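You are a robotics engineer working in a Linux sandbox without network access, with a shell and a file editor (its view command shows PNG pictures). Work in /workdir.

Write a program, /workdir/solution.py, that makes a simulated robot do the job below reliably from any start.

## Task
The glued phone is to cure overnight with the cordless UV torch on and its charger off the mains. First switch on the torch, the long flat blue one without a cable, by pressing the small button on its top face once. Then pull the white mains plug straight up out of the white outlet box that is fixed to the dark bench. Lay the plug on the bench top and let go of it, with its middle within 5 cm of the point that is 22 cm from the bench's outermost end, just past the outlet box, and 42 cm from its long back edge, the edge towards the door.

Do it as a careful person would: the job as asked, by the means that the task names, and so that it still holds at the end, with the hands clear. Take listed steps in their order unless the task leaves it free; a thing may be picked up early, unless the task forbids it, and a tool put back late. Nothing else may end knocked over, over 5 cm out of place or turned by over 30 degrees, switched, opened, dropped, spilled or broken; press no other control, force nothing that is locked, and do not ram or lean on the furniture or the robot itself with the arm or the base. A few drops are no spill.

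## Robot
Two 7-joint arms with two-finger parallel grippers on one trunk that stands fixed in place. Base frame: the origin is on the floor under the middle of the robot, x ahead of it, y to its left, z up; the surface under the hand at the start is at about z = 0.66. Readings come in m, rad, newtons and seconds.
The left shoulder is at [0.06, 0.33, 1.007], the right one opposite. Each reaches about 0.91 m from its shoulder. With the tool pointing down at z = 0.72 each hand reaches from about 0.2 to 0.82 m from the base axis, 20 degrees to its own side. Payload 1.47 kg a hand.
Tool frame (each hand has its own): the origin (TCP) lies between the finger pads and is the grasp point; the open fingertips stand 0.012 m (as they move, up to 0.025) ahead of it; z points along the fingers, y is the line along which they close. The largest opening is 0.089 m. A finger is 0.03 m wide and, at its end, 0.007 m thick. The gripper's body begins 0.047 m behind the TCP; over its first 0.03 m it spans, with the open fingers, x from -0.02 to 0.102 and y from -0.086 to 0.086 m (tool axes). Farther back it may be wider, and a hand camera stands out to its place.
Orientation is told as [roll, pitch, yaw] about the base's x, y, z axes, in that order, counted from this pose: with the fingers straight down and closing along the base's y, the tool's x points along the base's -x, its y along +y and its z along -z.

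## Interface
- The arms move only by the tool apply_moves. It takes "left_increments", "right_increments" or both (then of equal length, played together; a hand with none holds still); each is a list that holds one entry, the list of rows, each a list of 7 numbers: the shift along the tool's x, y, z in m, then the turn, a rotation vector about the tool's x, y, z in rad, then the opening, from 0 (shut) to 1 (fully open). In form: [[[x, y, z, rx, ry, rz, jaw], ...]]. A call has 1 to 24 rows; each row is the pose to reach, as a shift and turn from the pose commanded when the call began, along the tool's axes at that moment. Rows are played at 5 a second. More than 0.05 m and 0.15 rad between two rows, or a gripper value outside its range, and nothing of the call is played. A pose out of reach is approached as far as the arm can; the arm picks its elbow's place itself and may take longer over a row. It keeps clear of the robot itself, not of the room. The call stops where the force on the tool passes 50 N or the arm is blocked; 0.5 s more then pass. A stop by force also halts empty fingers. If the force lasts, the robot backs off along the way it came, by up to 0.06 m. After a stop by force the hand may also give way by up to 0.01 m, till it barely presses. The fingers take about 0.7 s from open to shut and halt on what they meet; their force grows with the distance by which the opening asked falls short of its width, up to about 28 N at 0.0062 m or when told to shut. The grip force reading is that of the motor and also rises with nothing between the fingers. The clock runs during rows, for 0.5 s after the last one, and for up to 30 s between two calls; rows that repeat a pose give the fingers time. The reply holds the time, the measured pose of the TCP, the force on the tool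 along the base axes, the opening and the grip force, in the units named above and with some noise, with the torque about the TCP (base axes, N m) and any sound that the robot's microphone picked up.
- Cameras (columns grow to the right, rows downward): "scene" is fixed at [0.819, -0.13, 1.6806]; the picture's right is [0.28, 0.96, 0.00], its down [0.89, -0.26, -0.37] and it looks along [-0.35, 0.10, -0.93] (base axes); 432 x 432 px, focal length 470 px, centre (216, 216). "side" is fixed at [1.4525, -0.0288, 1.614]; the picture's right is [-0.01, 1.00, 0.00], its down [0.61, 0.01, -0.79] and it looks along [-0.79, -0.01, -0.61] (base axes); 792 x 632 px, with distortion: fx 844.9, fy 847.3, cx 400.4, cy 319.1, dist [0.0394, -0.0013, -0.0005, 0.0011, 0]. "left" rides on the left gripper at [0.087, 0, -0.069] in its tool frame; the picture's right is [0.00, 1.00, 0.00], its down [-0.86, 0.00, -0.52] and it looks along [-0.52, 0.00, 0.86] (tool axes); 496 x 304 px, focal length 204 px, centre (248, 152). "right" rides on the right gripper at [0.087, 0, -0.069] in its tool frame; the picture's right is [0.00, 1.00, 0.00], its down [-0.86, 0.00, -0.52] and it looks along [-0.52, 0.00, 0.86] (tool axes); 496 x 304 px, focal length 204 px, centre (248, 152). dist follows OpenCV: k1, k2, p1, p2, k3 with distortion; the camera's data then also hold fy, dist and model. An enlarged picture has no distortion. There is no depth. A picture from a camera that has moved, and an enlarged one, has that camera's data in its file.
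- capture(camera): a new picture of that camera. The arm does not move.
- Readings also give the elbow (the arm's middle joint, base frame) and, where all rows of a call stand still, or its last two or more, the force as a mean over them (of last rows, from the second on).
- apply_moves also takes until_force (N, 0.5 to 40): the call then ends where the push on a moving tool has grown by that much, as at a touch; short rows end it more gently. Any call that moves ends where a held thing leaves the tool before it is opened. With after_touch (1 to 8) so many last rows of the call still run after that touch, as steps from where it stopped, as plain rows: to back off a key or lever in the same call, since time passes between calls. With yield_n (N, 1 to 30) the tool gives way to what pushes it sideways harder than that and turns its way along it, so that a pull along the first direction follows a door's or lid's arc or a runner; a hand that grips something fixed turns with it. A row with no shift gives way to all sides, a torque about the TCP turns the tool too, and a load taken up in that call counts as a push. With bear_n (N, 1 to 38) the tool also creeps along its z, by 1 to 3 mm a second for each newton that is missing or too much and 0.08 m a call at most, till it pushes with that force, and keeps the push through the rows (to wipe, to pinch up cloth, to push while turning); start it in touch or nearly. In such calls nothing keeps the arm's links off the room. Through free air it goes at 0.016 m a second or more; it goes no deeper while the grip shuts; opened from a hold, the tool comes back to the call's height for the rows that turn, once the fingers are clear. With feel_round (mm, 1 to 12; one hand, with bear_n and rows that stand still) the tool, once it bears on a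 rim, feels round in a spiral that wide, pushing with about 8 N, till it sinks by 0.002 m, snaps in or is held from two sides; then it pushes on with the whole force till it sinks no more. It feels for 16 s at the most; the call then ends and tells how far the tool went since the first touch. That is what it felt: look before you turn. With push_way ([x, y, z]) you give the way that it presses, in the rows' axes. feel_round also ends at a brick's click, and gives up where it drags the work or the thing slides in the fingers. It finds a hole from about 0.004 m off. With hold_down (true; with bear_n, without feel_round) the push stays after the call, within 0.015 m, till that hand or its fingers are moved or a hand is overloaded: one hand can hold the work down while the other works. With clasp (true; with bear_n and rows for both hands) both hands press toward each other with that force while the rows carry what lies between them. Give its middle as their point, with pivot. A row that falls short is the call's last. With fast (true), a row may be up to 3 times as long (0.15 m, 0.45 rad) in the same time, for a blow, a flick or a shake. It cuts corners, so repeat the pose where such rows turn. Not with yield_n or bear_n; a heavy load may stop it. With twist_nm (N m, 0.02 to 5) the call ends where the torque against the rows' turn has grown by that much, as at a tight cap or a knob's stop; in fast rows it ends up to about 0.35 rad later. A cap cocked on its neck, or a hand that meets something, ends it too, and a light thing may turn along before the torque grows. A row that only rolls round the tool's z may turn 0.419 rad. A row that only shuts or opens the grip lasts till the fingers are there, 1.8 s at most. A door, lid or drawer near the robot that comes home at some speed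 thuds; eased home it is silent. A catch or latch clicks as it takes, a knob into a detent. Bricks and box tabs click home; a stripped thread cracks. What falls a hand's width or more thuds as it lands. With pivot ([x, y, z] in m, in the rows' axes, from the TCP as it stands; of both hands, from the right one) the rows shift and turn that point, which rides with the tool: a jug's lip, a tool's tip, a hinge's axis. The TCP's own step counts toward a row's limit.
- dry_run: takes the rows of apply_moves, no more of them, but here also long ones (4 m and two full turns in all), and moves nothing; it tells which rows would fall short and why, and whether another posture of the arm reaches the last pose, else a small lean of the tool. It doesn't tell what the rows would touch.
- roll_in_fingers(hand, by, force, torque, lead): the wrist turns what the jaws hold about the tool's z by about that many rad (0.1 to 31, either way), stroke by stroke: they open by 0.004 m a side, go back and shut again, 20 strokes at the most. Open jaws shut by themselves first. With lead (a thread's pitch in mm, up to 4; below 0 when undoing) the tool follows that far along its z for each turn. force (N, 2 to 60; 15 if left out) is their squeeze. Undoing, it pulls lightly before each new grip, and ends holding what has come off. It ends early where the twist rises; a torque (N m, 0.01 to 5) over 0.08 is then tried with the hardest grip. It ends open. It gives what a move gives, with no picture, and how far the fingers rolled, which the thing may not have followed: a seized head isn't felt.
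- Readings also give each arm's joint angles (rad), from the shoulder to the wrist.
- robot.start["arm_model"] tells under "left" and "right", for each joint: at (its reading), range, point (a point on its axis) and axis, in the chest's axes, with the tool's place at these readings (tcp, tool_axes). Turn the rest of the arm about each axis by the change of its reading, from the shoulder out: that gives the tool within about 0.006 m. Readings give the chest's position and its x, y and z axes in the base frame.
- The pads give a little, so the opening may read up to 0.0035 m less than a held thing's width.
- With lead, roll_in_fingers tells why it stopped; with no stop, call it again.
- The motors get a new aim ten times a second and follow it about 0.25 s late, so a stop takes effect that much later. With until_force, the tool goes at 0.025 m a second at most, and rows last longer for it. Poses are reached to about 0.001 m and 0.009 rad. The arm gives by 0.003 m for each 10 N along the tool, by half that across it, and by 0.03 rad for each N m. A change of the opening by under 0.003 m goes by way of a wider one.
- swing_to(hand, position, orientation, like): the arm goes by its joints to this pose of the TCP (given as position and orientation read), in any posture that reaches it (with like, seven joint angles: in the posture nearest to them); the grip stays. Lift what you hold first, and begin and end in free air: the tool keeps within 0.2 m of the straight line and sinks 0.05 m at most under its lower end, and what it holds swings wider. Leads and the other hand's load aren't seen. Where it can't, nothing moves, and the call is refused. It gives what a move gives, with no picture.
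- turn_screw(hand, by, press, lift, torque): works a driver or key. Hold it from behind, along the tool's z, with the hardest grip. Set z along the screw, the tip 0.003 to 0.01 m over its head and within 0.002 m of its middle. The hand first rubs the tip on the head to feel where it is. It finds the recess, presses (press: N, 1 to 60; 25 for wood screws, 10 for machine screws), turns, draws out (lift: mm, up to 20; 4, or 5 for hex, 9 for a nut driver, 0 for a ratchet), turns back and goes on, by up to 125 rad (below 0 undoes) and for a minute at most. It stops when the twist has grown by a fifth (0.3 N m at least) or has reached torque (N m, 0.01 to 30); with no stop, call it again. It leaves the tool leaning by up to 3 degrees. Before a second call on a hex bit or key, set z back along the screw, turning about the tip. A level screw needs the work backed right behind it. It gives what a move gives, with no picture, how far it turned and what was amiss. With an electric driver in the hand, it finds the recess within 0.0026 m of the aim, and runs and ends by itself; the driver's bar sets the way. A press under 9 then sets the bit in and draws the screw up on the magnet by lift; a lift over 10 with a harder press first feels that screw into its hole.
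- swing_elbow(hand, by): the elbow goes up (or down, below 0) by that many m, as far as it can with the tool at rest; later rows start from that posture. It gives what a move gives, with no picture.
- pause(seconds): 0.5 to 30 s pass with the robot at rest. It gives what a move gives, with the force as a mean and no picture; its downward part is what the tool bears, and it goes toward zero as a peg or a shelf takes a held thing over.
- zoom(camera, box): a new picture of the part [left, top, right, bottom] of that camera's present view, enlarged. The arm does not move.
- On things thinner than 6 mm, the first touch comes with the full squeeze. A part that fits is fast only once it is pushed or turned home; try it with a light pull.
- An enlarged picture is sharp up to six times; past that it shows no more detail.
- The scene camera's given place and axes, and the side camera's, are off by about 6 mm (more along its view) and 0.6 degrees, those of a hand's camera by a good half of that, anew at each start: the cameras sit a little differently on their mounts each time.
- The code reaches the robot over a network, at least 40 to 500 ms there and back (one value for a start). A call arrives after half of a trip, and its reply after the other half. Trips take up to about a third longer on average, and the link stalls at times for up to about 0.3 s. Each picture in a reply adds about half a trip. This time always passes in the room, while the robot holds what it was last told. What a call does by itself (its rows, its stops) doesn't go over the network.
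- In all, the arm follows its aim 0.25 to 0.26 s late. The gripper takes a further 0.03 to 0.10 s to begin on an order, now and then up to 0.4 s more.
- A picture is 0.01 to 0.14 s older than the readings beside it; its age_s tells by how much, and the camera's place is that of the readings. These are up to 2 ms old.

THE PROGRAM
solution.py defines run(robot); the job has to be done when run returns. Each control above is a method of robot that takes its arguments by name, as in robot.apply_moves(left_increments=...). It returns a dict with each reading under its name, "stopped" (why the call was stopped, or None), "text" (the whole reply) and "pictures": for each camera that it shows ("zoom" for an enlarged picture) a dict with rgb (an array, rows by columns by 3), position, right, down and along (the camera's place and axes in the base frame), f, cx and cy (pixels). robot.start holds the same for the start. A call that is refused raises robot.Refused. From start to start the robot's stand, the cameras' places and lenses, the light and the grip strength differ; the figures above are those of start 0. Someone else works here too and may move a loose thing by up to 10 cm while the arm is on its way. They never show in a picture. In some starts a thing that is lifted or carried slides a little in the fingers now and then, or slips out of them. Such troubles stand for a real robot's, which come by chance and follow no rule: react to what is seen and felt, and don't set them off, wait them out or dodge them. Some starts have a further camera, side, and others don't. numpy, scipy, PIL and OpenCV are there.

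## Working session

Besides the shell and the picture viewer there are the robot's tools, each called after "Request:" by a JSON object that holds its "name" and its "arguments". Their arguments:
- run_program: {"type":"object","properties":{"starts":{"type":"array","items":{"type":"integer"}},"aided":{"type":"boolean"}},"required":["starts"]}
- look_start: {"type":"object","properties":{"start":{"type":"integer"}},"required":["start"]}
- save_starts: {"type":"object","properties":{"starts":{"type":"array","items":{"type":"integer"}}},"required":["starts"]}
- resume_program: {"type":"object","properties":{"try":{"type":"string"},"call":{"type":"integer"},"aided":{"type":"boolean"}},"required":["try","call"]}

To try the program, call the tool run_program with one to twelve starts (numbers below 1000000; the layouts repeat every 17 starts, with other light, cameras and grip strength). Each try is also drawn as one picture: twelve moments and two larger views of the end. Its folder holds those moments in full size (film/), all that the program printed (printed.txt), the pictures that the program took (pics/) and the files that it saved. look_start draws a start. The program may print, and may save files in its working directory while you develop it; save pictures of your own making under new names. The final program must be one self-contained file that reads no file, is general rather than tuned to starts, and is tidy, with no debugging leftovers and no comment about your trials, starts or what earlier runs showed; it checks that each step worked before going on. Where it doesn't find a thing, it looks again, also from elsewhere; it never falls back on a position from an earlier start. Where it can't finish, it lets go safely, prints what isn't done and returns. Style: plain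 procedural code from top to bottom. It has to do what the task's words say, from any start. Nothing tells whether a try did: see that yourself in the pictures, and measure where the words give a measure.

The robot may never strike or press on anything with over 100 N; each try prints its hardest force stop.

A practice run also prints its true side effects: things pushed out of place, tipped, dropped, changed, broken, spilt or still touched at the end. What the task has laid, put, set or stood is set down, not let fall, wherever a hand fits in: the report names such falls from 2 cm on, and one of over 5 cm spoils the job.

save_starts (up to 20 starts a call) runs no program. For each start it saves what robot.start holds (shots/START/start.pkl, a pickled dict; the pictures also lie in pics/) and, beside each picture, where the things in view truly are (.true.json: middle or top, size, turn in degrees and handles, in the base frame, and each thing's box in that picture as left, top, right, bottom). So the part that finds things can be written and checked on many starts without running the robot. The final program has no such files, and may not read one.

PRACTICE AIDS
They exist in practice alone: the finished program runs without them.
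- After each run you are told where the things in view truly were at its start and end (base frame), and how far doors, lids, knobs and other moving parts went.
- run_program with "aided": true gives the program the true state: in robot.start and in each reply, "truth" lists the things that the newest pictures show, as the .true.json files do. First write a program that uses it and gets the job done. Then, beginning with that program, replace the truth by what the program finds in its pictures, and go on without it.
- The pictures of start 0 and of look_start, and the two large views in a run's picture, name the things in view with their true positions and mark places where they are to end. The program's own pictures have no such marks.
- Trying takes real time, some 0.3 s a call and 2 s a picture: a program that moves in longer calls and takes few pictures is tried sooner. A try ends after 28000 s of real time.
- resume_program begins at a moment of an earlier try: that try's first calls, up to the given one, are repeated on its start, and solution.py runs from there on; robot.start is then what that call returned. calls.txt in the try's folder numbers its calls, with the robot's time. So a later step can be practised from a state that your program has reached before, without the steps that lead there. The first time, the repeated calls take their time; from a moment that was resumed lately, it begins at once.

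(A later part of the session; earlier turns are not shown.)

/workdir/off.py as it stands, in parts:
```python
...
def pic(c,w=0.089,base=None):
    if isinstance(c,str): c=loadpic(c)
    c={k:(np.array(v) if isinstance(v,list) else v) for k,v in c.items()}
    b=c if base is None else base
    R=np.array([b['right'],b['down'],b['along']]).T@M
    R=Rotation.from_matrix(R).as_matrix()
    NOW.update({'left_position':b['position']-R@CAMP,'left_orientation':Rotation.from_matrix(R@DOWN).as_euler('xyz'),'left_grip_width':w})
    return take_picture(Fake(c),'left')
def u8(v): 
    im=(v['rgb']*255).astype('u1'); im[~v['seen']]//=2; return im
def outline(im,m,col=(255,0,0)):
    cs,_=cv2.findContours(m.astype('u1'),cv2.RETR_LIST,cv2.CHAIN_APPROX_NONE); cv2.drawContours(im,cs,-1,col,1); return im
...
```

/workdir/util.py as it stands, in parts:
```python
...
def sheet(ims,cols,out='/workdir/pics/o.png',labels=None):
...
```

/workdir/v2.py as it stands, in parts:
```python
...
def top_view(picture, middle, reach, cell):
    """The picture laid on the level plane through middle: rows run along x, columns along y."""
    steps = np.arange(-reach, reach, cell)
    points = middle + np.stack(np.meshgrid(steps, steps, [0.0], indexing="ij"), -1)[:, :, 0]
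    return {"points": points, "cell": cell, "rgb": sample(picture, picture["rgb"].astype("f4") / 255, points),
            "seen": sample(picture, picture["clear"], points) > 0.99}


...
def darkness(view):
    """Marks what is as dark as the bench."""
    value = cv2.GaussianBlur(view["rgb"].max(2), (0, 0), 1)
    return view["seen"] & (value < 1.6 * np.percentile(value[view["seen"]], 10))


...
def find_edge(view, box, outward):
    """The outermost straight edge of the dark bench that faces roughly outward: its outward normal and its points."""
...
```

View /workdir/pics/o.png

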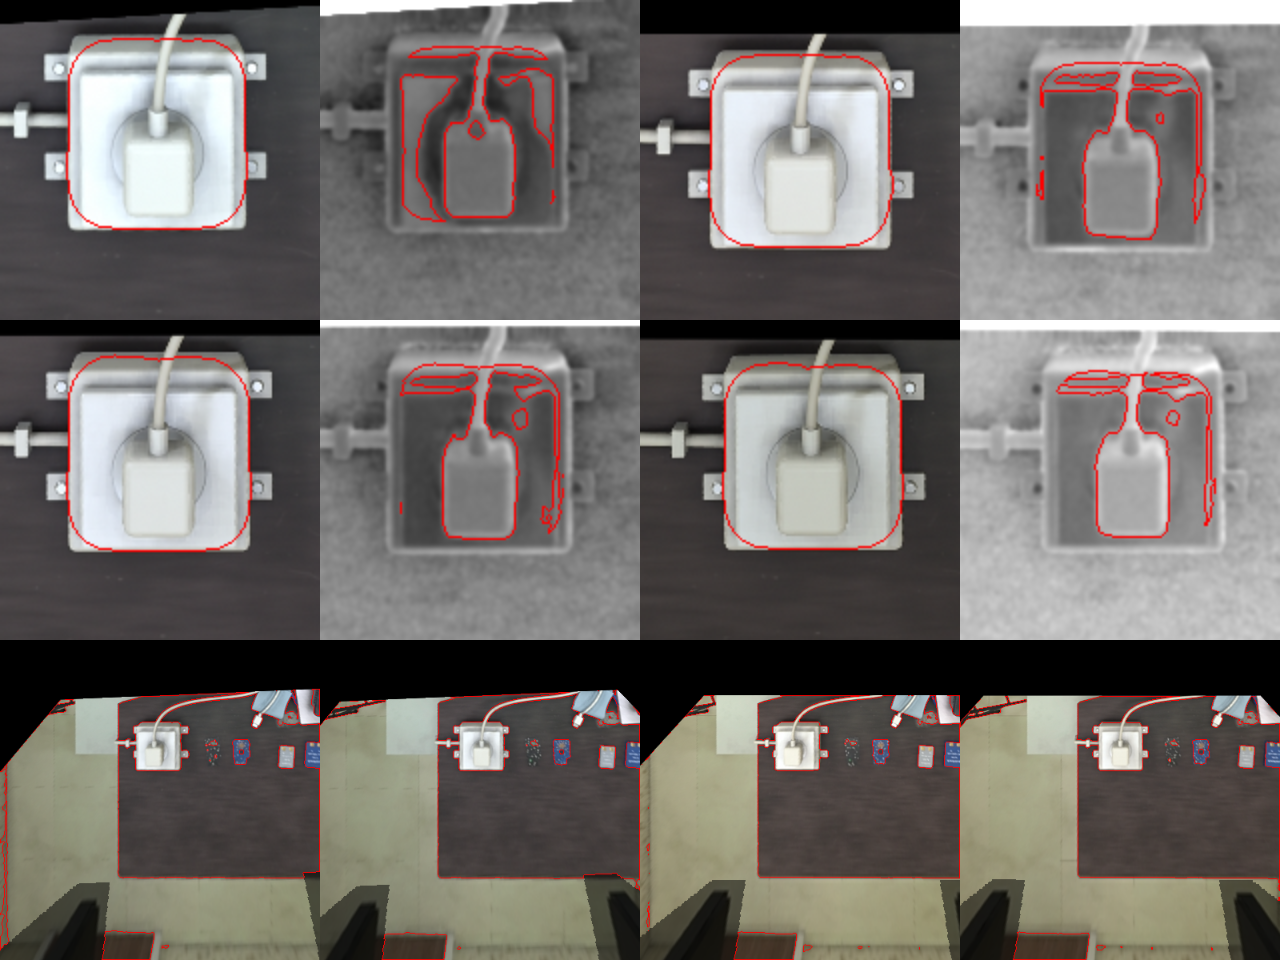

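```bash
cd /workdir; wc -l solution.py; cat solution.py
```

```text
455 solution.py
"""Switches on the UV torch, then pulls the charger's mains plug and stands it on the bench."""
import re

import cv2
import numpy as np
from scipy import ndimage
from scipy.spatial.transform import Rotation

UP = np.array([0.0, 0.0, 1.0])
DOWN = np.diag([-1.0, 1.0, -1.0])  # the tool's axes with the fingers straight down
OPEN, AROUND_PLUG, SHUT = 1.0, 0.7, 0.0
FROM_END, FROM_BACK = 0.22, 0.42  # where the task wants the plug
PLUG_WIDTH, PLUG_BODY, PLUG_PINS = 0.036, 0.024, 0.019
LOOK_HEIGHT = 1.06  # a little above the shoulders

NOW = {}  # the newest readings
AIM = {}  # for each hand: the position, axes and opening last commanded
HEARD = []  # every sound that the microphone has picked up


class NotDone(Exception):
    """A step cannot be finished."""


# ---------------------------------------------------------------- moving

def heading(angle):
    return np.array([np.cos(angle), np.sin(angle), 0.0])


def about_up(angle):
    return Rotation.from_rotvec(angle * UP).as_matrix()


def tool_axes(yaw=0.0, pitch=0.0):
    return Rotation.from_euler("yz", [pitch, yaw]).as_matrix() @ DOWN


def yaw_of(axes):
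    return np.arctan2(-axes[0, 1], axes[1, 1])


def measured(hand):
    return np.array(NOW[hand + "_position"]), Rotation.from_euler("xyz", NOW[hand + "_orientation"]).as_matrix() @ DOWN


def play(robot, hand, poses, **options):
    """Plays up to 24 poses (position, axes, opening) and tells whether the hand came through."""
    origin, frame, _ = AIM[hand]
    rows = [[*(frame.T @ (position - origin)).tolist(), *Rotation.from_matrix(frame.T @ axes).as_rotvec().tolist(), float(opening)]
            for position, axes, opening in poses]
    NOW.update(robot.apply_moves(**{hand + "_increments": [rows]}, **options))
    HEARD.extend(re.findall(r"\w+", " ".join(re.findall(r"heard:(.*)", NOW["text"]))))
    if NOW["stopped"] and "changed by as much" not in NOW["stopped"] or "reach" in NOW["text"] or "thud" in NOW["text"]: print("!", NOW["time"], NOW[hand + "_position"], NOW[hand + "_grip_width"], [l[:150] for l in NOW["text"].split("\n") if not l.startswith(("left", "right_", "right j", "chest", "time"))])  # DEBUG
    through = not NOW["stopped"] and "out of reach" not in NOW["text"]
    AIM[hand] = poses[-1] if through else (*measured(hand), poses[-1][2])
    return through


def wrist_turn(robot, hand, turn):
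    """Of the ways round to the same yaw, the one that keeps the wrist within its range."""
    model = robot.start["arm_model"][hand]
    sense = -np.sign(np.dot(model["axis"][6], np.array(model["tool_axes"])[:, 2]))
    return min(turn + 2 * np.pi * np.arange(-2, 3), key=lambda way: abs(NOW[hand + "_joint angles"][6] + sense * way))


def move(robot, hand, position, axes=None, opening=None, step=0.03, **options):
    """Goes in a straight line, step metres a row, and tells whether the hand came through."""
    origin, frame, before = AIM[hand]
    axes = frame if axes is None else axes
    turn = yaw_of(axes) - yaw_of(frame)
    turn = wrist_turn(robot, hand, turn) if np.cos(turn) < 0.95 else np.arcsin(np.sin(turn))
    lean = Rotation.from_matrix(about_up(-turn) @ axes @ frame.T).as_rotvec()
    count = int(np.ceil(max(np.linalg.norm(position - origin) / step, (abs(turn) + np.linalg.norm(lean)) / min(0.12, 6 * step), 1)))
    poses = [(origin + share * (position - origin), about_up(share * turn) @ Rotation.from_rotvec(share * lean).as_matrix() @ frame,
              before if opening is None else opening) for share in np.arange(1, count + 1) / count]
    return all(play(robot, hand, poses[first:first + 24], **options) for first in range(0, count, 24))


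def shift(robot, hand, by, step=0.01, **options):
    return move(robot, hand, AIM[hand][0] + by, step=step, **options)


def steady_force(robot, hand, by=0.0):
    """The mean force on the tool at rest, after a small shift if one is given."""
    position, axes, opening = AIM[hand]
    play(robot, hand, [(position + by, axes, opening)] * 5)
    return np.array(NOW.get(hand + "_mean force", NOW[hand + "_force"]))


def set_fingers(robot, hand, opening, rows):
    position, axes, _ = AIM[hand]
    openings = np.linspace(NOW[hand + "_grip_width"] / 0.089, opening, rows + 1)[1:].clip(0, 1)
    play(robot, hand, [(position, axes, value) for value in [*openings, opening, opening]])


def lower_to_touch(robot, hand, depth):
    """Lowers the hand slowly, by depth at most, and tells whether it has come to rest on something."""
    floor = AIM[hand][0][2] - depth
    while AIM[hand][0][2] > floor + 0.001:
        height = AIM[hand][0][2]
        shift(robot, hand, (floor - height) * UP, step=0.0012, until_force=2.5)
        if height - AIM[hand][0][2] < 0.002:
            return bool(NOW["stopped"])
    return False


# ---------------------------------------------------------------- seeing

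def project(picture, points):
    offset = np.asarray(points) - picture["position"]
    depth = np.maximum(offset @ picture["along"], 1e-3)
    return (picture["cx"] + picture["f"] * (offset @ picture["right"]) / depth,
            picture["cy"] + picture["f"] * (offset @ picture["down"]) / depth)


def sample(picture, image, points):
    """What an image of the picture's size holds at a grid of points in the room."""
    u, v = project(picture, points)
    return cv2.remap(image, np.clip(u - 0.5, -9, 9999).astype("f4"), np.clip(v - 0.5, -9, 9999).astype("f4"), cv2.INTER_LINEAR)


def take_picture(robot, hand, middle=None, reach=0.08):
    """A picture from a hand's camera, enlarged about middle if that is given; "clear" marks what the fingers don't hide."""
    picture = robot.capture(camera=hand)["pictures"][hand]
    if middle is not None:
        rows, columns = picture["rgb"].shape[:2]
        half = np.clip(reach * picture["f"] / np.linalg.norm(middle - picture["position"]), 26, rows / 2)
        u, v = np.clip(project(picture, middle), half, [columns - half, rows - half])
        picture = robot.zoom(camera=hand, box=[int(u - half), int(v - half), int(u + half), int(v + half)])["pictures"]["zoom"]
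    position, axes = measured(hand)
    inner = NOW[hand + "_grip_width"] / 2 - 0.003
    tip = 0.028 - 0.014 * (NOW[hand + "_grip_width"] / 0.089) ** 2
    clear = np.ones(picture["rgb"].shape[:2], "f4")
    for side in (-1, 1):
        corners = [(x, side * y, z) for x in (-0.018, 0.018)
                   for y, z in ((inner, tip), (inner + 0.013, tip), (inner, -0.047), (inner + 0.05, -0.047))]
        cv2.fillConvexPoly(clear, cv2.convexHull(np.transpose(project(picture, position + corners @ axes.T)).astype("i4")), 0)
    return {**picture, "clear": clear}


def top_view(picture, middle, reach, cell):
    """The picture laid on the level plane through middle: rows run along x, columns along y."""
    steps = np.arange(-reach, reach, cell)
    points = middle + np.stack(np.meshgrid(steps, steps, [0.0], indexing="ij"), -1)[:, :, 0]
    return {"points": points, "cell": cell, "rgb": sample(picture, picture["rgb"].astype("f4") / 255, points),
            "seen": sample(picture, picture["clear"], points) > 0.99}


def common_height(first, second, points, heights):
    """The height at which what the first picture shows at these points agrees best with the second picture."""
    rays = points[np.linspace(0, len(points) - 1, 20000).astype(int)].reshape(100, 200, 3) - first["position"]
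    details = []
    for picture in (first, second):
        grey = picture["rgb"].astype("f4").mean(2)
        details.append(np.dstack([ndimage.gaussian_filter(grey, 1) - ndimage.gaussian_filter(grey, 5), picture["clear"]]))
    a = sample(first, details[0], first["position"] + rays)
    scores = []
    for height in heights:
        b = sample(second, details[1], first["position"] + rays * (height - first["position"][2]) / rays[..., 2:])
        both = a[..., 1] * b[..., 1] > 0.99
        p, q = a[both, 0], b[both, 0]
        scores.append(p @ q / np.sqrt((p @ p) * (q @ q) + 1e-9) * (both.mean() > 0.2))
    return heights[np.argmax(scores)]


def disc(view, diameter):
    size = 2 * int(diameter / view["cell"] / 2) + 1
    return cv2.getStructuringElement(cv2.MORPH_ELLIPSE, (size, size))


def patches(view, mask, thinnest):
    """The connected parts of a mask that are nowhere thinner than thinnest, each with its bounding rectangle."""
    labels, count = ndimage.label(cv2.morphologyEx(mask.astype("u1"), cv2.MORPH_OPEN, disc(view, thinnest)))
    found = []
    for label in range(1, count + 1):
        points = view["points"][labels == label]
        (x, y), (a, b), angle = cv2.minAreaRect(points[:, :2].astype("f4") * 1000)
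        a, b = a / 1000 + view["cell"], b / 1000 + view["cell"]
        found.append({"mask": labels == label, "points": points, "middle": np.array([x / 1000, y / 1000, points[0, 2]]),
                      "length": max(a, b), "width": min(a, b), "angle": np.radians(angle + 90 * (b > a)),
                      "fill": len(points) * view["cell"] ** 2 / (a * b)})
    return found


def find_torch(view):
    """The long blue patch; its angle points from its wide end to its narrow end."""
    hue, saturation, value = cv2.split(cv2.cvtColor(cv2.GaussianBlur(view["rgb"], (0, 0), 1), cv2.COLOR_RGB2HSV))
    found = []
    for least in range(194, 216, 3):
        blue = (hue > least) & (hue < least + 30) & (saturation > 0.33) & (value > 0.3) & view["seen"]
        found += [part for part in patches(view, ndimage.binary_fill_holes(blue), 0.01)
                  if 0.1 < part["length"] < 0.17 and 0.03 < part["width"] < 0.06 and part["fill"] > 0.6]
    if not found:
        return None
    torch = max(found, key=lambda part: np.median(hue[part["mask"]]) + 20 * part["fill"])
    spread = torch["points"] - torch["points"].mean(0)
    axis = np.linalg.eigh(spread.T @ spread)[1][:, 2]
    axis *= np.sign(((spread @ axis) ** 3).sum())
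    return {**torch, "angle": np.arctan2(axis[1], axis[0])}


def find_button(view):
    """The grey window in the torch's button, with the torch's angle and the side of the torch that it is on."""
    torch = find_torch(view)
    if torch is None:
        return None
    blueness = cv2.GaussianBlur(view["rgb"][..., 2] - view["rgb"][..., 0], (0, 0), 0.0006 / view["cell"])
    blueness /= np.median(blueness[torch["mask"]])
    depth = sum(0.05 * (ndimage.binary_fill_holes(blueness > level) & (blueness <= level)) for level in np.arange(0.1, 0.9, 0.05))
    depth *= cv2.dilate(torch["mask"].astype("u1"), disc(view, 0.006))
    labels, _ = ndimage.label(depth > 0.4 * depth.max())
    window = view["points"][labels == labels.flat[depth.argmax()]]
    if depth.max() < 0.3 or not 0.003 < np.ptp(window, axis=0).max() < 0.016:
        return None
    side = np.sign((window.mean(0) - torch["points"].mean(0)) @ heading(torch["angle"] + np.pi / 2))
    return {**torch, "middle": window.mean(0), "side": side}


def darkness(view):
    """Marks what is as dark as the bench."""
    value = cv2.GaussianBlur(view["rgb"].max(2), (0, 0), 1)
    return view["seen"] & (value < 1.6 * np.percentile(value[view["seen"]], 10))


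def find_box(view):
    """The large white square that stands on the dark bench."""
    pale = cv2.GaussianBlur(view["rgb"].min(2), (0, 0), 1)
    dark, found = darkness(view), []
    for share in (0.5, 0.6, 0.7):
        white = ndimage.binary_fill_holes(view["seen"] & (pale > share * np.percentile(pale[view["seen"]], 99.5)))
        for part in patches(view, white, 0.045):
            ring = abs(ndimage.distance_transform_edt(~part["mask"]) * view["cell"] - 0.02) < 0.008
            if (0.075 < part["width"] < 0.14 and part["length"] < 1.35 * part["width"] and part["fill"] > 0.8
                    and dark[ring].mean() > 0.45):
                found.append(part)
    return max(found, key=lambda part: len(part["points"]), default=None)


def find_plug_in_box(view):
    """The cream plug on the box's white face; its angle is the side of the box towards which most cream sticks out."""
    box = find_box(view)
    if box is None:
        return None
    rgb = cv2.GaussianBlur(view["rgb"], (0, 0), 0.001 / view["cell"])
    tint = 1 - 2 * rgb[..., 2] / (rgb[..., 0] + rgb[..., 1] + 1e-6)
    face = cv2.erode(box["mask"].astype("u1"), disc(view, 0.008)) > 0
    white = np.percentile(tint[face], 25)
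    cream = face & (tint > 0.4 * white + 0.6 * cv2.erode(np.where(face, tint, white), disc(view, 0.024)).max())
    found = [part for part in patches(view, cream, 0.02) if 0.028 < part["width"] and part["length"] < 0.065]
    if len(found) != 1:
        return None
    offset = view["points"] - found[0]["middle"]
    angles = box["angle"] + np.arange(4) * np.pi / 2
    stubs = [cream[(abs(offset @ heading(angle) - 0.03) < 0.006) & (abs(offset @ heading(angle + np.pi / 2)) < 0.012)].mean()
             for angle in angles]
    return {**found[0], "angle": angles[np.argmax(stubs)], "cord seen": max(stubs) > 0.1 + 2 * sorted(stubs)[2]}


def find_edge(view, box, outward):
    """The outermost straight edge of the dark bench that faces roughly outward: its outward normal and its points."""
    labels, _ = ndimage.label(cv2.morphologyEx(darkness(view).astype("u1"), cv2.MORPH_OPEN, disc(view, 0.01)))
    around = labels[np.linalg.norm((view["points"] - box)[..., :2], axis=2) < 0.1]
    if not around.any():
        return None
    bench = labels == np.bincount(around[around > 0]).argmax()
    hull = cv2.fillConvexPoly(np.zeros(bench.shape, "u1"), cv2.convexHull(cv2.findNonZero(bench.astype("u1"))), 1)
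    rim = view["points"][bench & ~ndimage.binary_erosion(bench) & ~ndimage.binary_erosion(hull, iterations=3)
                         & ndimage.binary_erosion(view["seen"], iterations=3)]
    edge = rim[:0]
    for angle in outward + np.arange(-0.6, 0.6, 0.005):
        distances = (rim - box) @ heading(angle)
        counts, borders = np.histogram(distances, np.arange(0.04, 1.0, 0.006))
        if counts.max() > len(edge):
            edge = rim[abs(distances - borders[counts.argmax()] - 0.003) <= 0.003]
    if len(edge) * view["cell"] < 0.12:
        return None
    spread = (edge - edge.mean(0))[:, :2]
    normal = np.append(np.linalg.eigh(spread.T @ spread)[1][:, 0], 0)
    return {"normal": normal * np.sign(normal @ heading(outward)), "points": edge}


def stereo_pair(robot, hand, position, axes, baseline):
    """Two pictures from above; the hand ends at position, where it takes the first of them."""
    pictures = []
    for spot in (position + baseline, position):
        move(robot, hand, spot, axes, OPEN)
        pictures.insert(0, take_picture(robot, hand))
    return pictures


def sightings(robot, hand, find, pitch):
    """Looks for a thing from one place after another on this hand's side; yields it at the height of its top."""
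    own_side = np.array([0.0, 1.0 if hand == "left" else -1.0, 0.0])
    for ahead, aside in ((0.5, 0.16), (0.57, 0.24), (0.4, 0.1), (0.4, 0.32), (0.57, 0.06)):
        shift(robot, hand, (LOOK_HEIGHT - AIM[hand][0][2]) * UP, step=0.03)
        spot = np.array([ahead, 0.0, LOOK_HEIGHT]) + aside * own_side
        first, second = stereo_pair(robot, hand, spot, tool_axes(0, pitch), 0.1 * own_side)
        view = top_view(first, spot + [0.15, 0, -0.3], 0.4, 0.004)
        level = common_height(first, second, view["points"][view["seen"]], np.arange(0.55, 0.95, 0.003))
        middle = np.array([ahead + 0.15, spot[1], level])
        thing = find(top_view(first, middle, 0.4, 0.002))
        if thing is not None:
            middle[2] = common_height(first, second, thing["points"], level + np.arange(-0.03, 0.08, 0.001))
            thing = find(top_view(first, middle, 0.4, 0.002))
        if thing is not None:
            yield thing


# ---------------------------------------------------------------- the torch

def locate_button(robot, torch):
    """Two looks side by side give the height. The camera's error turns with the hand, so a turned look takes it out."""
    looks = []
    for turn, aside in ((np.pi / 2, -0.03), (np.pi / 2, 0.03), (0.0, 0.0)):
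        axes = tool_axes(torch["angle"] + turn)
        move(robot, "left", torch["middle"] + axes @ [-0.01, aside, -0.12], axes, OPEN)
        picture = take_picture(robot, "left", torch["middle"], 0.09)
        button = find_button(top_view(picture, torch["middle"], 0.11, 0.0005))
        if button is None:
            return None
        looks.append((picture["position"], button["middle"] - picture["position"], np.exp(1j * yaw_of(measured("left")[1]))))
    (origin, ray, turned), (beside, other_ray, _), (last, last_ray, straight) = looks
    share, other_share = np.linalg.lstsq(np.transpose([ray, -other_ray]), beside - origin, rcond=None)[0]
    first = (origin + share * ray + beside + other_share * other_ray) / 2
    second = last + last_ray * (first[2] - last[2]) / last_ray[2]
    if abs(turned - straight) < 1 or np.linalg.norm(first - second) > 0.025 or abs(first[2] - torch["middle"][2]) > 0.035:
        return None
    error = straight * complex(*(first - second)[:2]) / (turned - straight)
    print("button", (second - [error.real, error.imag, 0]).round(4), round(torch["middle"][2], 3))  # DEBUG
    return {**button, "middle": second - [error.real, error.imag, 0]}


def still_in_place(robot, torch):
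    """Whether the torch is still where it was seen, as far as the fingers leave it in view."""
    picture = take_picture(robot, "left")
    points = torch["points"][None, ::5]
    red, _, blue = sample(picture, picture["rgb"].astype("f4"), points)[sample(picture, picture["clear"], points) > 0.99].T
    return len(red) > 0 and np.mean(blue > 1.4 * red) > 0.7


def press_button(robot, button):
    """Presses once, in small steps, with a corner of the shut fingertips, so that they stay clear of the phone."""
    axes = tool_axes(button["angle"], 0.09)
    corner = axes @ [-0.012, 0.007 * button["side"], 0.025]
    touching = button["middle"] + about_up(button["angle"]) @ [0.003, 0.0035 * button["side"], 0] - corner
    clicks = HEARD.count("click")
    move(robot, "left", touching + 0.06 * UP, axes, SHUT, step=0.015)
    unloaded, push = steady_force(robot, "left")[2], 0.0
    if move(robot, "left", touching + 0.025 * UP, step=0.004, until_force=4) and still_in_place(robot, button):
        while push < (3 if HEARD.count("click") > clicks else 6) and AIM["left"][0][2] > touching[2] - 0.025 and not NOW["stopped"]:
            push = steady_force(robot, "left", -(0.0015 if push < 0.6 else 0.0005) * UP)[2] - unloaded
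    print("push", round(push, 1), NOW["left_position"])  # DEBUG
    shift(robot, "left", 0.02 * UP, step=0.003)
    shift(robot, "left", 0.08 * UP, step=0.02)


def switch_on_torch(robot):
    """Each click of the button switches the torch over; gives the button's place once the torch is on."""
    for torch in sightings(robot, "left", find_torch, 0.0):
        button = locate_button(robot, torch)
        if button is not None:
            press_button(robot, button)
            if HEARD.count("click") % 2:
                return button["middle"]
    raise NotDone("the torch is not switched on, and the plug is still in the outlet")


# ---------------------------------------------------------------- the plug

def find_target(robot, box, inside):
    """The point on the bench top that the task names, measured from the bench's end and back edges."""
    sides = box["angle"] + np.arange(4) * np.pi / 2
    back = max(sides, key=np.cos)  # the long edge on the far side, where the door is
    end = max((back - np.pi / 2, back + np.pi / 2), key=lambda angle: heading(angle) @ (box["middle"] - inside))
    for behind, above, pitch in ((0.07, 0.27, -0.3), (0.12, 0.24, -0.45), (0.17, 0.3, -0.35)):
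        pictures = stereo_pair(robot, "right", box["middle"] - behind * heading(back) + above * UP, tool_axes(back, pitch), -0.1 * heading(end))
        middle = box["middle"] + 0.15 * heading(back) - 0.03 * UP
        edge = find_edge(top_view(pictures[0], middle, 0.4, 0.002), box["middle"], end)
        if edge is None:
            continue
        band = np.concatenate([edge["points"] + offset * edge["normal"] for offset in np.arange(-0.01, 0.011, 0.002)])
        middle[2] = common_height(*pictures, band, middle[2] + np.arange(-0.05, 0.03, 0.001))
        targets = []
        for picture in pictures:
            edges = [find_edge(top_view(picture, middle, 0.4, 0.002), box["middle"], outward) for outward in (end, back)]
            if all(edges) and abs(edges[0]["normal"] @ edges[1]["normal"]) < 0.06:
                offsets = [edge["points"].mean(0) @ edge["normal"] - inward for edge, inward in zip(edges, (FROM_END, FROM_BACK))]
                targets.append(np.linalg.solve([edges[0]["normal"], edges[1]["normal"], UP], [*offsets, middle[2]]))
        print("targets", np.round(targets, 3).tolist()[:1])  # DEBUG
        if len(targets) == 2 and np.linalg.norm(targets[0] - targets[1]) < 0.015:
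            return np.mean(targets, axis=0)
    raise NotDone("the bench's edges were not found; the plug is still in the outlet")


def holds_plug():
    return abs(NOW["right_grip_width"] - PLUG_WIDTH) < 0.007


def pull_plug(robot, box):
    """Grips the plug by its sides, with the camera away from the cord, and pulls it straight up; gives the cord's angle."""
    top = box["middle"] + PLUG_BODY * UP
    plug = find_plug_in_box(top_view(take_picture(robot, "right", top), top, 0.11, 0.001))
    if plug is None or not plug["cord seen"]:
        return None
    axes = tool_axes(plug["angle"])
    move(robot, "right", plug["middle"] + axes @ [-0.045, 0, -0.11], axes, OPEN)
    first = plug
    plug = find_plug_in_box(top_view(take_picture(robot, "right", plug["middle"]), plug["middle"], 0.11, 0.001))
    print("plug", plug and plug["middle"].round(3))  # DEBUG
    if plug is None:
        return None
    plug["angle"] = first["angle"]
    move(robot, "right", plug["middle"] + 0.04 * UP, tool_axes(plug["angle"]), AROUND_PLUG, step=0.008)
    if not lower_to_touch(robot, "right", 0.065) or AIM["right"][0][2] > top[2] + 0.012:
        return None
    shift(robot, "right", 0.0045 * UP, step=0.002)
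    set_fingers(robot, "right", SHUT, 8)
    across = AIM["right"][1][:, 1]
    for _ in range(3):
        push = steady_force(robot, "right") @ across
        if abs(push) < 2:
            break
        shift(robot, "right", 0.00015 * push * across)
    shift(robot, "right", (PLUG_PINS + 0.009) * UP, step=0.002)
    return plug["angle"] if holds_plug() else None


def set_down(robot, target, cord):
    """Carries the plug low, turns it so that the slack cord trails behind it, and lets go once it stands on the bench."""
    position, axes, _ = AIM["right"]
    turn = 0.95 * np.sign(np.cross(target - position, heading(cord))[2])
    move(robot, "right", np.append(target[:2], position[2]), about_up(turn) @ axes, step=0.012)
    move(robot, "right", target + 0.065 * UP, step=0.008)
    touched = lower_to_touch(robot, "right", 0.05)
    print("down", touched, NOW["right_grip_width"], NOW["right_position"])  # DEBUG
    set_fingers(robot, "right", AROUND_PLUG, 10)
    shift(robot, "right", 0.06 * UP)
    set_fingers(robot, "right", OPEN, 1)
    shift(robot, "right", 0.03 * UP)
    take_picture(robot, "right", target + 0.04 * UP)


def run(robot):
    NOW.update(robot.start)
    for hand in ("left", "right"):
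        AIM[hand] = (*measured(hand), OPEN)
    button = switch_on_torch(robot)
    move(robot, "left", np.array([0.35, 0.3, LOOK_HEIGHT]), tool_axes(), OPEN)
    box = next(sightings(robot, "right", find_box, -0.3))
    target = find_target(robot, box, button)
    cord = pull_plug(robot, box)
    if cord is None:
        return
    set_down(robot, target, cord)
```

```bash
cd /workdir; cat off.py; echo ------; cat util.py; echo -----; cat rep.py; echo ----; cat t10.py; echo ----; cat mont.py; ls runs | tr '\n' ' '
```

```text
import importlib,glob,json,numpy as np,cv2
from util import loadpic,sheet,log
import solution as S
from solution import *
M=np.array([[0,1,0],[-0.857,0,-0.515],[-0.515,0,0.857]]); CAMP=np.array([0.087,0,-0.069])
class Fake:
    def __init__(s,c): s.c=c
    def capture(s,camera): return {'pictures':{camera:s.c}}
def pic(c,w=0.089,base=None):
    if isinstance(c,str): c=loadpic(c)
    c={k:(np.array(v) if isinstance(v,list) else v) for k,v in c.items()}
    b=c if base is None else base
    R=np.array([b['right'],b['down'],b['along']]).T@M
    R=Rotation.from_matrix(R).as_matrix()
    NOW.update({'left_position':b['position']-R@CAMP,'left_orientation':Rotation.from_matrix(R@DOWN).as_euler('xyz'),'left_grip_width':w})
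    return take_picture(Fake(c),'left')
def u8(v): 
    im=(v['rgb']*255).astype('u1'); im[~v['seen']]//=2; return im
def outline(im,m,col=(255,0,0)):
    cs,_=cv2.findContours(m.astype('u1'),cv2.RETR_LIST,cv2.CHAIN_APPROX_NONE); cv2.drawContours(im,cs,-1,col,1); return im
def T(tr,n): return [t for t in tr if t['name']==n][0]
------
import numpy as np, cv2, pickle, json
from PIL import Image
def load(s): return pickle.load(open(f'/workdir/shots/{s}/start.pkl','rb'))
def loadpic(path):
    c=json.load(open(path.replace('.png','.json')))
    c['rgb']=np.array(Image.open(path).convert('RGB'))
    return c
def project(c,P):
    d=np.asarray(P,float)-np.asarray(c['position'])
    z=d@np.asarray(c['along']); x=d@np.asarray(c['right'])/z; y=d@np.asarray(c['down'])/z
    if c.get('dist') is not None:
        k1,k2,p1,p2,k3=c['dist']; r=x*x+y*y; g=1+k1*r+k2*r*r+k3*r**3
        x,y=x*g+2*p1*x*y+p2*(r+2*x*x), y*g+p1*(r+2*y*y)+2*p2*x*y
    u=c['f']*x+c['cx']; v=c.get('fy',c['f'])*y+c['cy']
    u=np.where(z>0,u,-1e4)
    return u,v
def ortho(c,x0,x1,y0,y1,z,res):
    xs=np.arange(x0,x1,res); ys=np.arange(y0,y1,res)
    X,Y=np.meshgrid(xs,ys,indexing='ij')
    u,v=project(c,np.stack([X,Y,np.full_like(X,z)],-1))
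    return cv2.remap(c['rgb'],(u-.5).astype('f4'),(v-.5).astype('f4'),cv2.INTER_LINEAR)
def grid(im,x0,x1,y0,y1,res,step=0.1):
    im=im.copy()
    for x in np.arange(np.ceil(x0/step)*step,x1,step):
        r=int(round((x-x0)/res)); cv2.line(im,(0,r),(im.shape[1],r),(255,255,0),1); cv2.putText(im,f'{x:.2f}',(2,r-2),0,.4,(255,0,0),1)
    for y in np.arange(np.ceil(y0/step)*step,y1,step):
        r=int(round((y-y0)/res)); cv2.line(im,(r,0),(r,im.shape[0]),(255,255,0),1); cv2.putText(im,f'{y:.2f}',(r+2,12),0,.4,(255,0,0),1)
    return im
def ray(c,u,v):
    d=np.asarray(c['along'])+(u-c['cx'])/c['f']*np.asarray(c['right'])+(v-c['cy'])/c.get('fy',c['f'])*np.asarray(c['down'])
    return d/np.linalg.norm(d)
def hit(c,u,v,z):
    d=ray(c,u,v); p=np.asarray(c['position']); return p+d*(z-p[2])/d[2]
def log(run): return {t:(c,tr,r) for t,c,tr,r in pickle.load(open(f'/workdir/runs/{run}/log.pkl','rb'))}
def sheet(ims,cols,out='/workdir/pics/o.png',labels=None):
    ims=[np.dstack([i]*3) if i.ndim==2 else i for i in ims]
    h=max(i.shape[0] for i in ims); w=max(i.shape[1] for i in ims)
    W=np.zeros((h*((len(ims)+cols-1)//cols),w*cols,3),'u1')
    for k,i in enumerate(ims):
        y,x=h*(k//cols),w*(k%cols); W[y:y+i.shape[0],x:x+i.shape[1]]=i
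        if labels: cv2.putText(W,str(labels[k]),(x+3,y+14),0,.5,(255,0,0),1)
    Image.fromarray(W).save(out)
-----
import sys,glob,re
for d in sorted(glob.glob(f'/workdir/runs/{sys.argv[1]}_start*'),key=lambda d:int(d.split('start')[1])):
    print(d.split('/')[-1]); 
    for l in open(d+'/printed.txt'):
        if len(sys.argv)<3 or re.match(sys.argv[2],l): print('   ',l.rstrip()[:200])
----
from off import *
ims=[]
for s,P in ((105,[0.755,-0.2]),(106,[0.705,-0.25]),(107,[0.705,-0.2]),(112,[0.705,-0.25])):
    r=f'016_start{s}'
    f=sorted(glob.glob(f'runs/{r}/pics/*zoom.png'))[3]
    b=loadpic(sorted(x for x in glob.glob(f'runs/{r}/pics/*right.png') if x<f)[-1])
    view=top_view(pic(f,base={k:np.array(v) for k,v in b.items()}),np.array(P+[0.82]),0.11,0.001); im=u8(view)
    box=find_box(view); p=find_plug_in_box(view); print(s,box is not None,p and (p['cord seen'],p['length'],p['width']))
    rgb = cv2.GaussianBlur(view["rgb"], (0, 0), 0.001 / view["cell"])
    tint = 1 - 2 * rgb[..., 2] / (rgb[..., 0] + rgb[..., 1] + 1e-6)
    t=np.dstack([np.clip(128+tint*1000,0,255).astype('u1')]*3)
    if box:
        outline(im,box['mask'])
        face = cv2.erode(box["mask"].astype("u1"), disc(view, 0.008)) > 0
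        white = np.percentile(tint[face], 25)
        cream = face & (tint > 0.4 * white + 0.6 * cv2.erode(np.where(face, tint, white), disc(view, 0.024)).max()); outline(t,cream)
    ims+= [cv2.resize(x[20:180,30:190],(320,320)) for x in (im,t)]
for s in (102,111):
    for f in sorted(glob.glob(f'runs/016_start{s}/pics/*right.png'))[3:5]:
        v=top_view(pic(f),np.array([0.9,-0.2,0.76]),0.4,0.002); im=u8(v); outline(im,darkness(v)); ims.append(cv2.resize(im,(320,320)))
sheet(ims,4)
----
import sys,glob
from PIL import Image, ImageDraw
out=sys.argv[1]; cols=int(sys.argv[2]); fs=sys.argv[3:]
w,h=496,304
ims=[Image.open(f).convert('RGB') for f in fs]
w=min(max(i.width for i in ims),1800//cols); h=int(max(i.height*min(1,w/i.width) for i in ims))
W=Image.new('RGB',(w*cols,h*((len(fs)+cols-1)//cols)))
for k,(f,i) in enumerate(zip(fs,ims)):
    i.thumbnail((w,h)); ImageDraw.Draw(i).text((2,2),'/'.join(f.split('/')[-3:]).replace('pics/',''),fill=(255,0,0)); W.paste(i,(w*(k%cols),h*(k//cols)))
W.save(out)
002_start1 003_start0 004_start0 005_start0 006_start0 007_start0 008_start0 008_start1 008_start10 008_start11 008_start2 008_start3 008_start4 008_start5 008_start6 008_start7 008_start8 008_start9 009_start3 010_start4 011_start0 011_start1 012_start0 012_start1 012_start10 012_start3 013_start1 013_start10 013_start12 013_start13 013_start14 013_start15 013_start16 013_start9 014_start14 015_start14 016_start101 016_start102 016_start103 016_start104 016_start105 016_start106 016_start107 016_start108 016_start109 016_start110 016_start111 016_start112 
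```

```bash
cd /workdir; python rep.py 016 | head -80; ls runs/016_start102/pics | tr '\n' ' '; cat > t11.py <<'E'
from off import *
ims=[]
for s in (102,111):
    fs=sorted(glob.glob(f'runs/016_start{s}/pics/*right.png'))
    print(s,[f.split('/')[-1] for f in fs])
    for f in fs[3:9]:
        p=pic(f); box=np.array([0.755,-0.2,0.79])
        v=top_view(p,np.array([0.905,-0.2,0.76]),0.4,0.002); im=u8(v); outline(im,darkness(v))
        es=[find_edge(v,box,o) for o in (-np.pi/2,0)]
        for e in es:
            if e:
                ij=((e['points']-v['points'][0,0])[:,:2]/0.002).round().astype(int); im[ij[:,0],ij[:,1]]=(0,255,0)
        print(p['position'].round(3),[e and (e['normal'].round(3),len(e['points']),round(e['points'].mean(0)@e['normal'],3)) for e in es])
        ims.append(cv2.resize(im,(300,300)))
sheet(ims,6)
E
python t11.py
```

```text
016_start101
    button [0.4696 0.1732 0.7911] 0.786
    push 3.1 [0.4621, 0.169, 0.8117]
    targets [[0.628, -0.091, 0.758]]
    plug [ 0.704 -0.198  0.812]
    down True 0.0359 [0.6281, -0.0913, 0.8044]
016_start102
    button [0.52   0.1736 0.7844] 0.781
    push 4.8 [0.5139, 0.1694, 0.8114]
    targets [[0.676, -0.086, 0.758]]
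    targets []
    Traceback (most recent call last):
      File "solution.py", line 451, in run
        target = find_target(robot, box, button)
      File "solution.py", line 393, in find_target
        raise NotDone("the bench's edges were not found; the plug is still in the outlet")
    <run_path>.NotDone: the bench's edges were not found; the plug is still in the outlet
016_start103
    button [0.4695 0.123  0.7908] 0.779
    push 3.1 [0.4623, 0.1198, 0.8115]
    targets [[0.64, -0.137, 0.758]]
    plug [ 0.7   -0.25   0.815]
    down True 0.0361 [0.6386, -0.1365, 0.8035]
016_start104
    button [0.4708 0.1731 0.7884] 0.781
    push 5.2 [0.4635, 0.169, 0.8112]
    targets [[0.635, -0.094, 0.76]]
    plug [ 0.704 -0.196  0.816]
    down True 0.0362 [0.6356, -0.0939, 0.815]
016_start105
    button [0.5204 0.1721 0.7859] 0.782
    push 4.0 [0.5138, 0.1672, 0.8115]
    targets [[0.673, -0.088, 0.757]]
016_start106
    button [0.4692 0.1233 0.7906] 0.782
    push 3.1 [0.4621, 0.1189, 0.8116]
    targets [[0.635, -0.138, 0.763]]
016_start107
    button [0.4692 0.1731 0.7836] 0.779
    push 5.0 [0.463, 0.1685, 0.8114]
    targets [[0.63, -0.09, 0.759]]
016_start108
    button [0.519  0.1725 0.7851] 0.778
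    push 4.5 [0.5119, 0.1688, 0.8115]
    targets [[0.674, -0.085, 0.751]]
    plug [ 0.755 -0.202  0.811]
    down True 0.0362 [0.6753, -0.0856, 0.8041]
016_start109
    button [0.4704 0.1219 0.7896] 0.779
    push 4.3 [0.4632, 0.1183, 0.8116]
    targets [[0.627, -0.139, 0.767]]
    plug [ 0.705 -0.25   0.822]
    down True 0.0359 [0.6272, -0.1387, 0.8041]
016_start110
    button [0.4704 0.1722 0.7868] 0.783
    push 5.1 [0.4637, 0.169, 0.8113]
    targets [[0.629, -0.088, 0.759]]
    plug [ 0.704 -0.198  0.814]
    down True 0.0361 [0.6288, -0.0877, 0.8042]
016_start111
    button [0.5213 0.1733 0.7851] 0.777
    push 4.8 [0.5138, 0.1691, 0.8115]
    targets [[0.677, -0.087, 0.757]]
    targets []
    targets []
    Traceback (most recent call last):
      File "solution.py", line 451, in run
        target = find_target(robot, box, button)
      File "solution.py", line 393, in find_target
        raise NotDone("the bench's edges were not found; the plug is still in the outlet")
    <run_path>.NotDone: the bench's edges were not found; the plug is still in the outlet
016_start112
000_left.json 000_left.png 000_right.json 000_right.png 000_scene.json 000_scene.png 000_side.json 000_side.png 003_left.json 003_left.png 006_left.json 006_left.png 009_left.json 009_left.png 010_zoom.json 010_zoom.png 012_left.json 012_left.png 013_zoom.json 013_zoom.png 016_left.json 016_left.png 017_zoom.json 017_zoom.png 022_left.json 022_left.png 058_right.json 058_right.png 060_right.json 060_right.png 063_right.json 063_right.png 065_right.json 065_right.png 068_right.json 068_right.png 070_right.json 070_right.png 072_right.json 072_right.png 075_right.json 075_right.png 102 ['000_right.png', '058_right.png', '060_right.png', '063_right.png', '065_right.png', '068_right.png', '070_right.png',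 '072_right.png', '075_right.png']
[ 0.562 -0.104  1.108] [(array([-0.001, -1.   ,  0.   ]), 165, np.float64(0.303)), (array([ 1.   , -0.004, -0.   ]), 229, np.float64(1.094))]
[ 0.566 -0.204  1.109] [(array([-0.004, -1.   ,  0.   ]), 165, np.float64(0.301)), (array([ 1.   , -0.011, -0.   ]), 188, np.float64(1.095))]
[ 0.506 -0.107  1.063] [(array([-0.001, -1.   ,  0.   ]), 164, np.float64(0.303)), (array([ 1.   ,  0.001, -0.   ]), 227, np.float64(1.093))]
[ 0.511 -0.207  1.062] [(array([-0.002, -1.   ,  0.   ]), 164, np.float64(0.303)), (array([ 1.   , -0.007, -0.   ]), 223, np.float64(1.094))]
[ 0.46  -0.109  1.133] [(array([-0.002, -1.   ,  0.   ]), 164, np.float64(0.302)), (array([ 1.   , -0.003, -0.   ]), 249, np.float64(1.093))]
[ 0.464 -0.209  1.134] [(array([-0.003, -1.   ,  0.   ]), 164, np.float64(0.302)), (array([ 1.   , -0.007, -0.   ]), 198, np.float64(1.094))]
111 ['000_right.png', '054_right.png', '056_right.png', '059_right.png', '061_right.png', '063_right.png', '066_right.png', '068_right.png', '070_right.png']
[ 0.565 -0.095  1.108] [(array([ 0.001, -1.   ,  0.   ]), 166, np.float64(0.306)), (array([ 1.   , -0.006, -0.   ]), 225, np.float64(1.093))]
[ 0.566 -0.196  1.108] [(array([ 0., -1.,  0.]), 167, np.float64(0.306)), (array([ 1.   , -0.005, -0.   ]), 169, np.float64(1.094))]
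[ 0.513 -0.098  1.064] [(array([ 0., -1.,  0.]), 166, np.float64(0.304)), (array([ 1.   , -0.007, -0.   ]), 248, np.float64(1.092))]
[ 0.513 -0.197  1.065] [(array([ 0., -1.,  0.]), 166, np.float64(0.306)), (array([ 1.   , -0.008, -0.   ]), 237, np.float64(1.094))]
[ 0.464 -0.097  1.135] [(array([ 0., -1.,  0.]), 165, np.float64(0.304)), (array([ 1.   , -0.011, -0.   ]), 246, np.float64(1.091))]
[ 0.463 -0.199  1.132] [(array([ 0., -1.,  0.]), 165, np.float64(0.306)), (array([ 1.   , -0.007, -0.   ]), 247, np.float64(1.092))]
```

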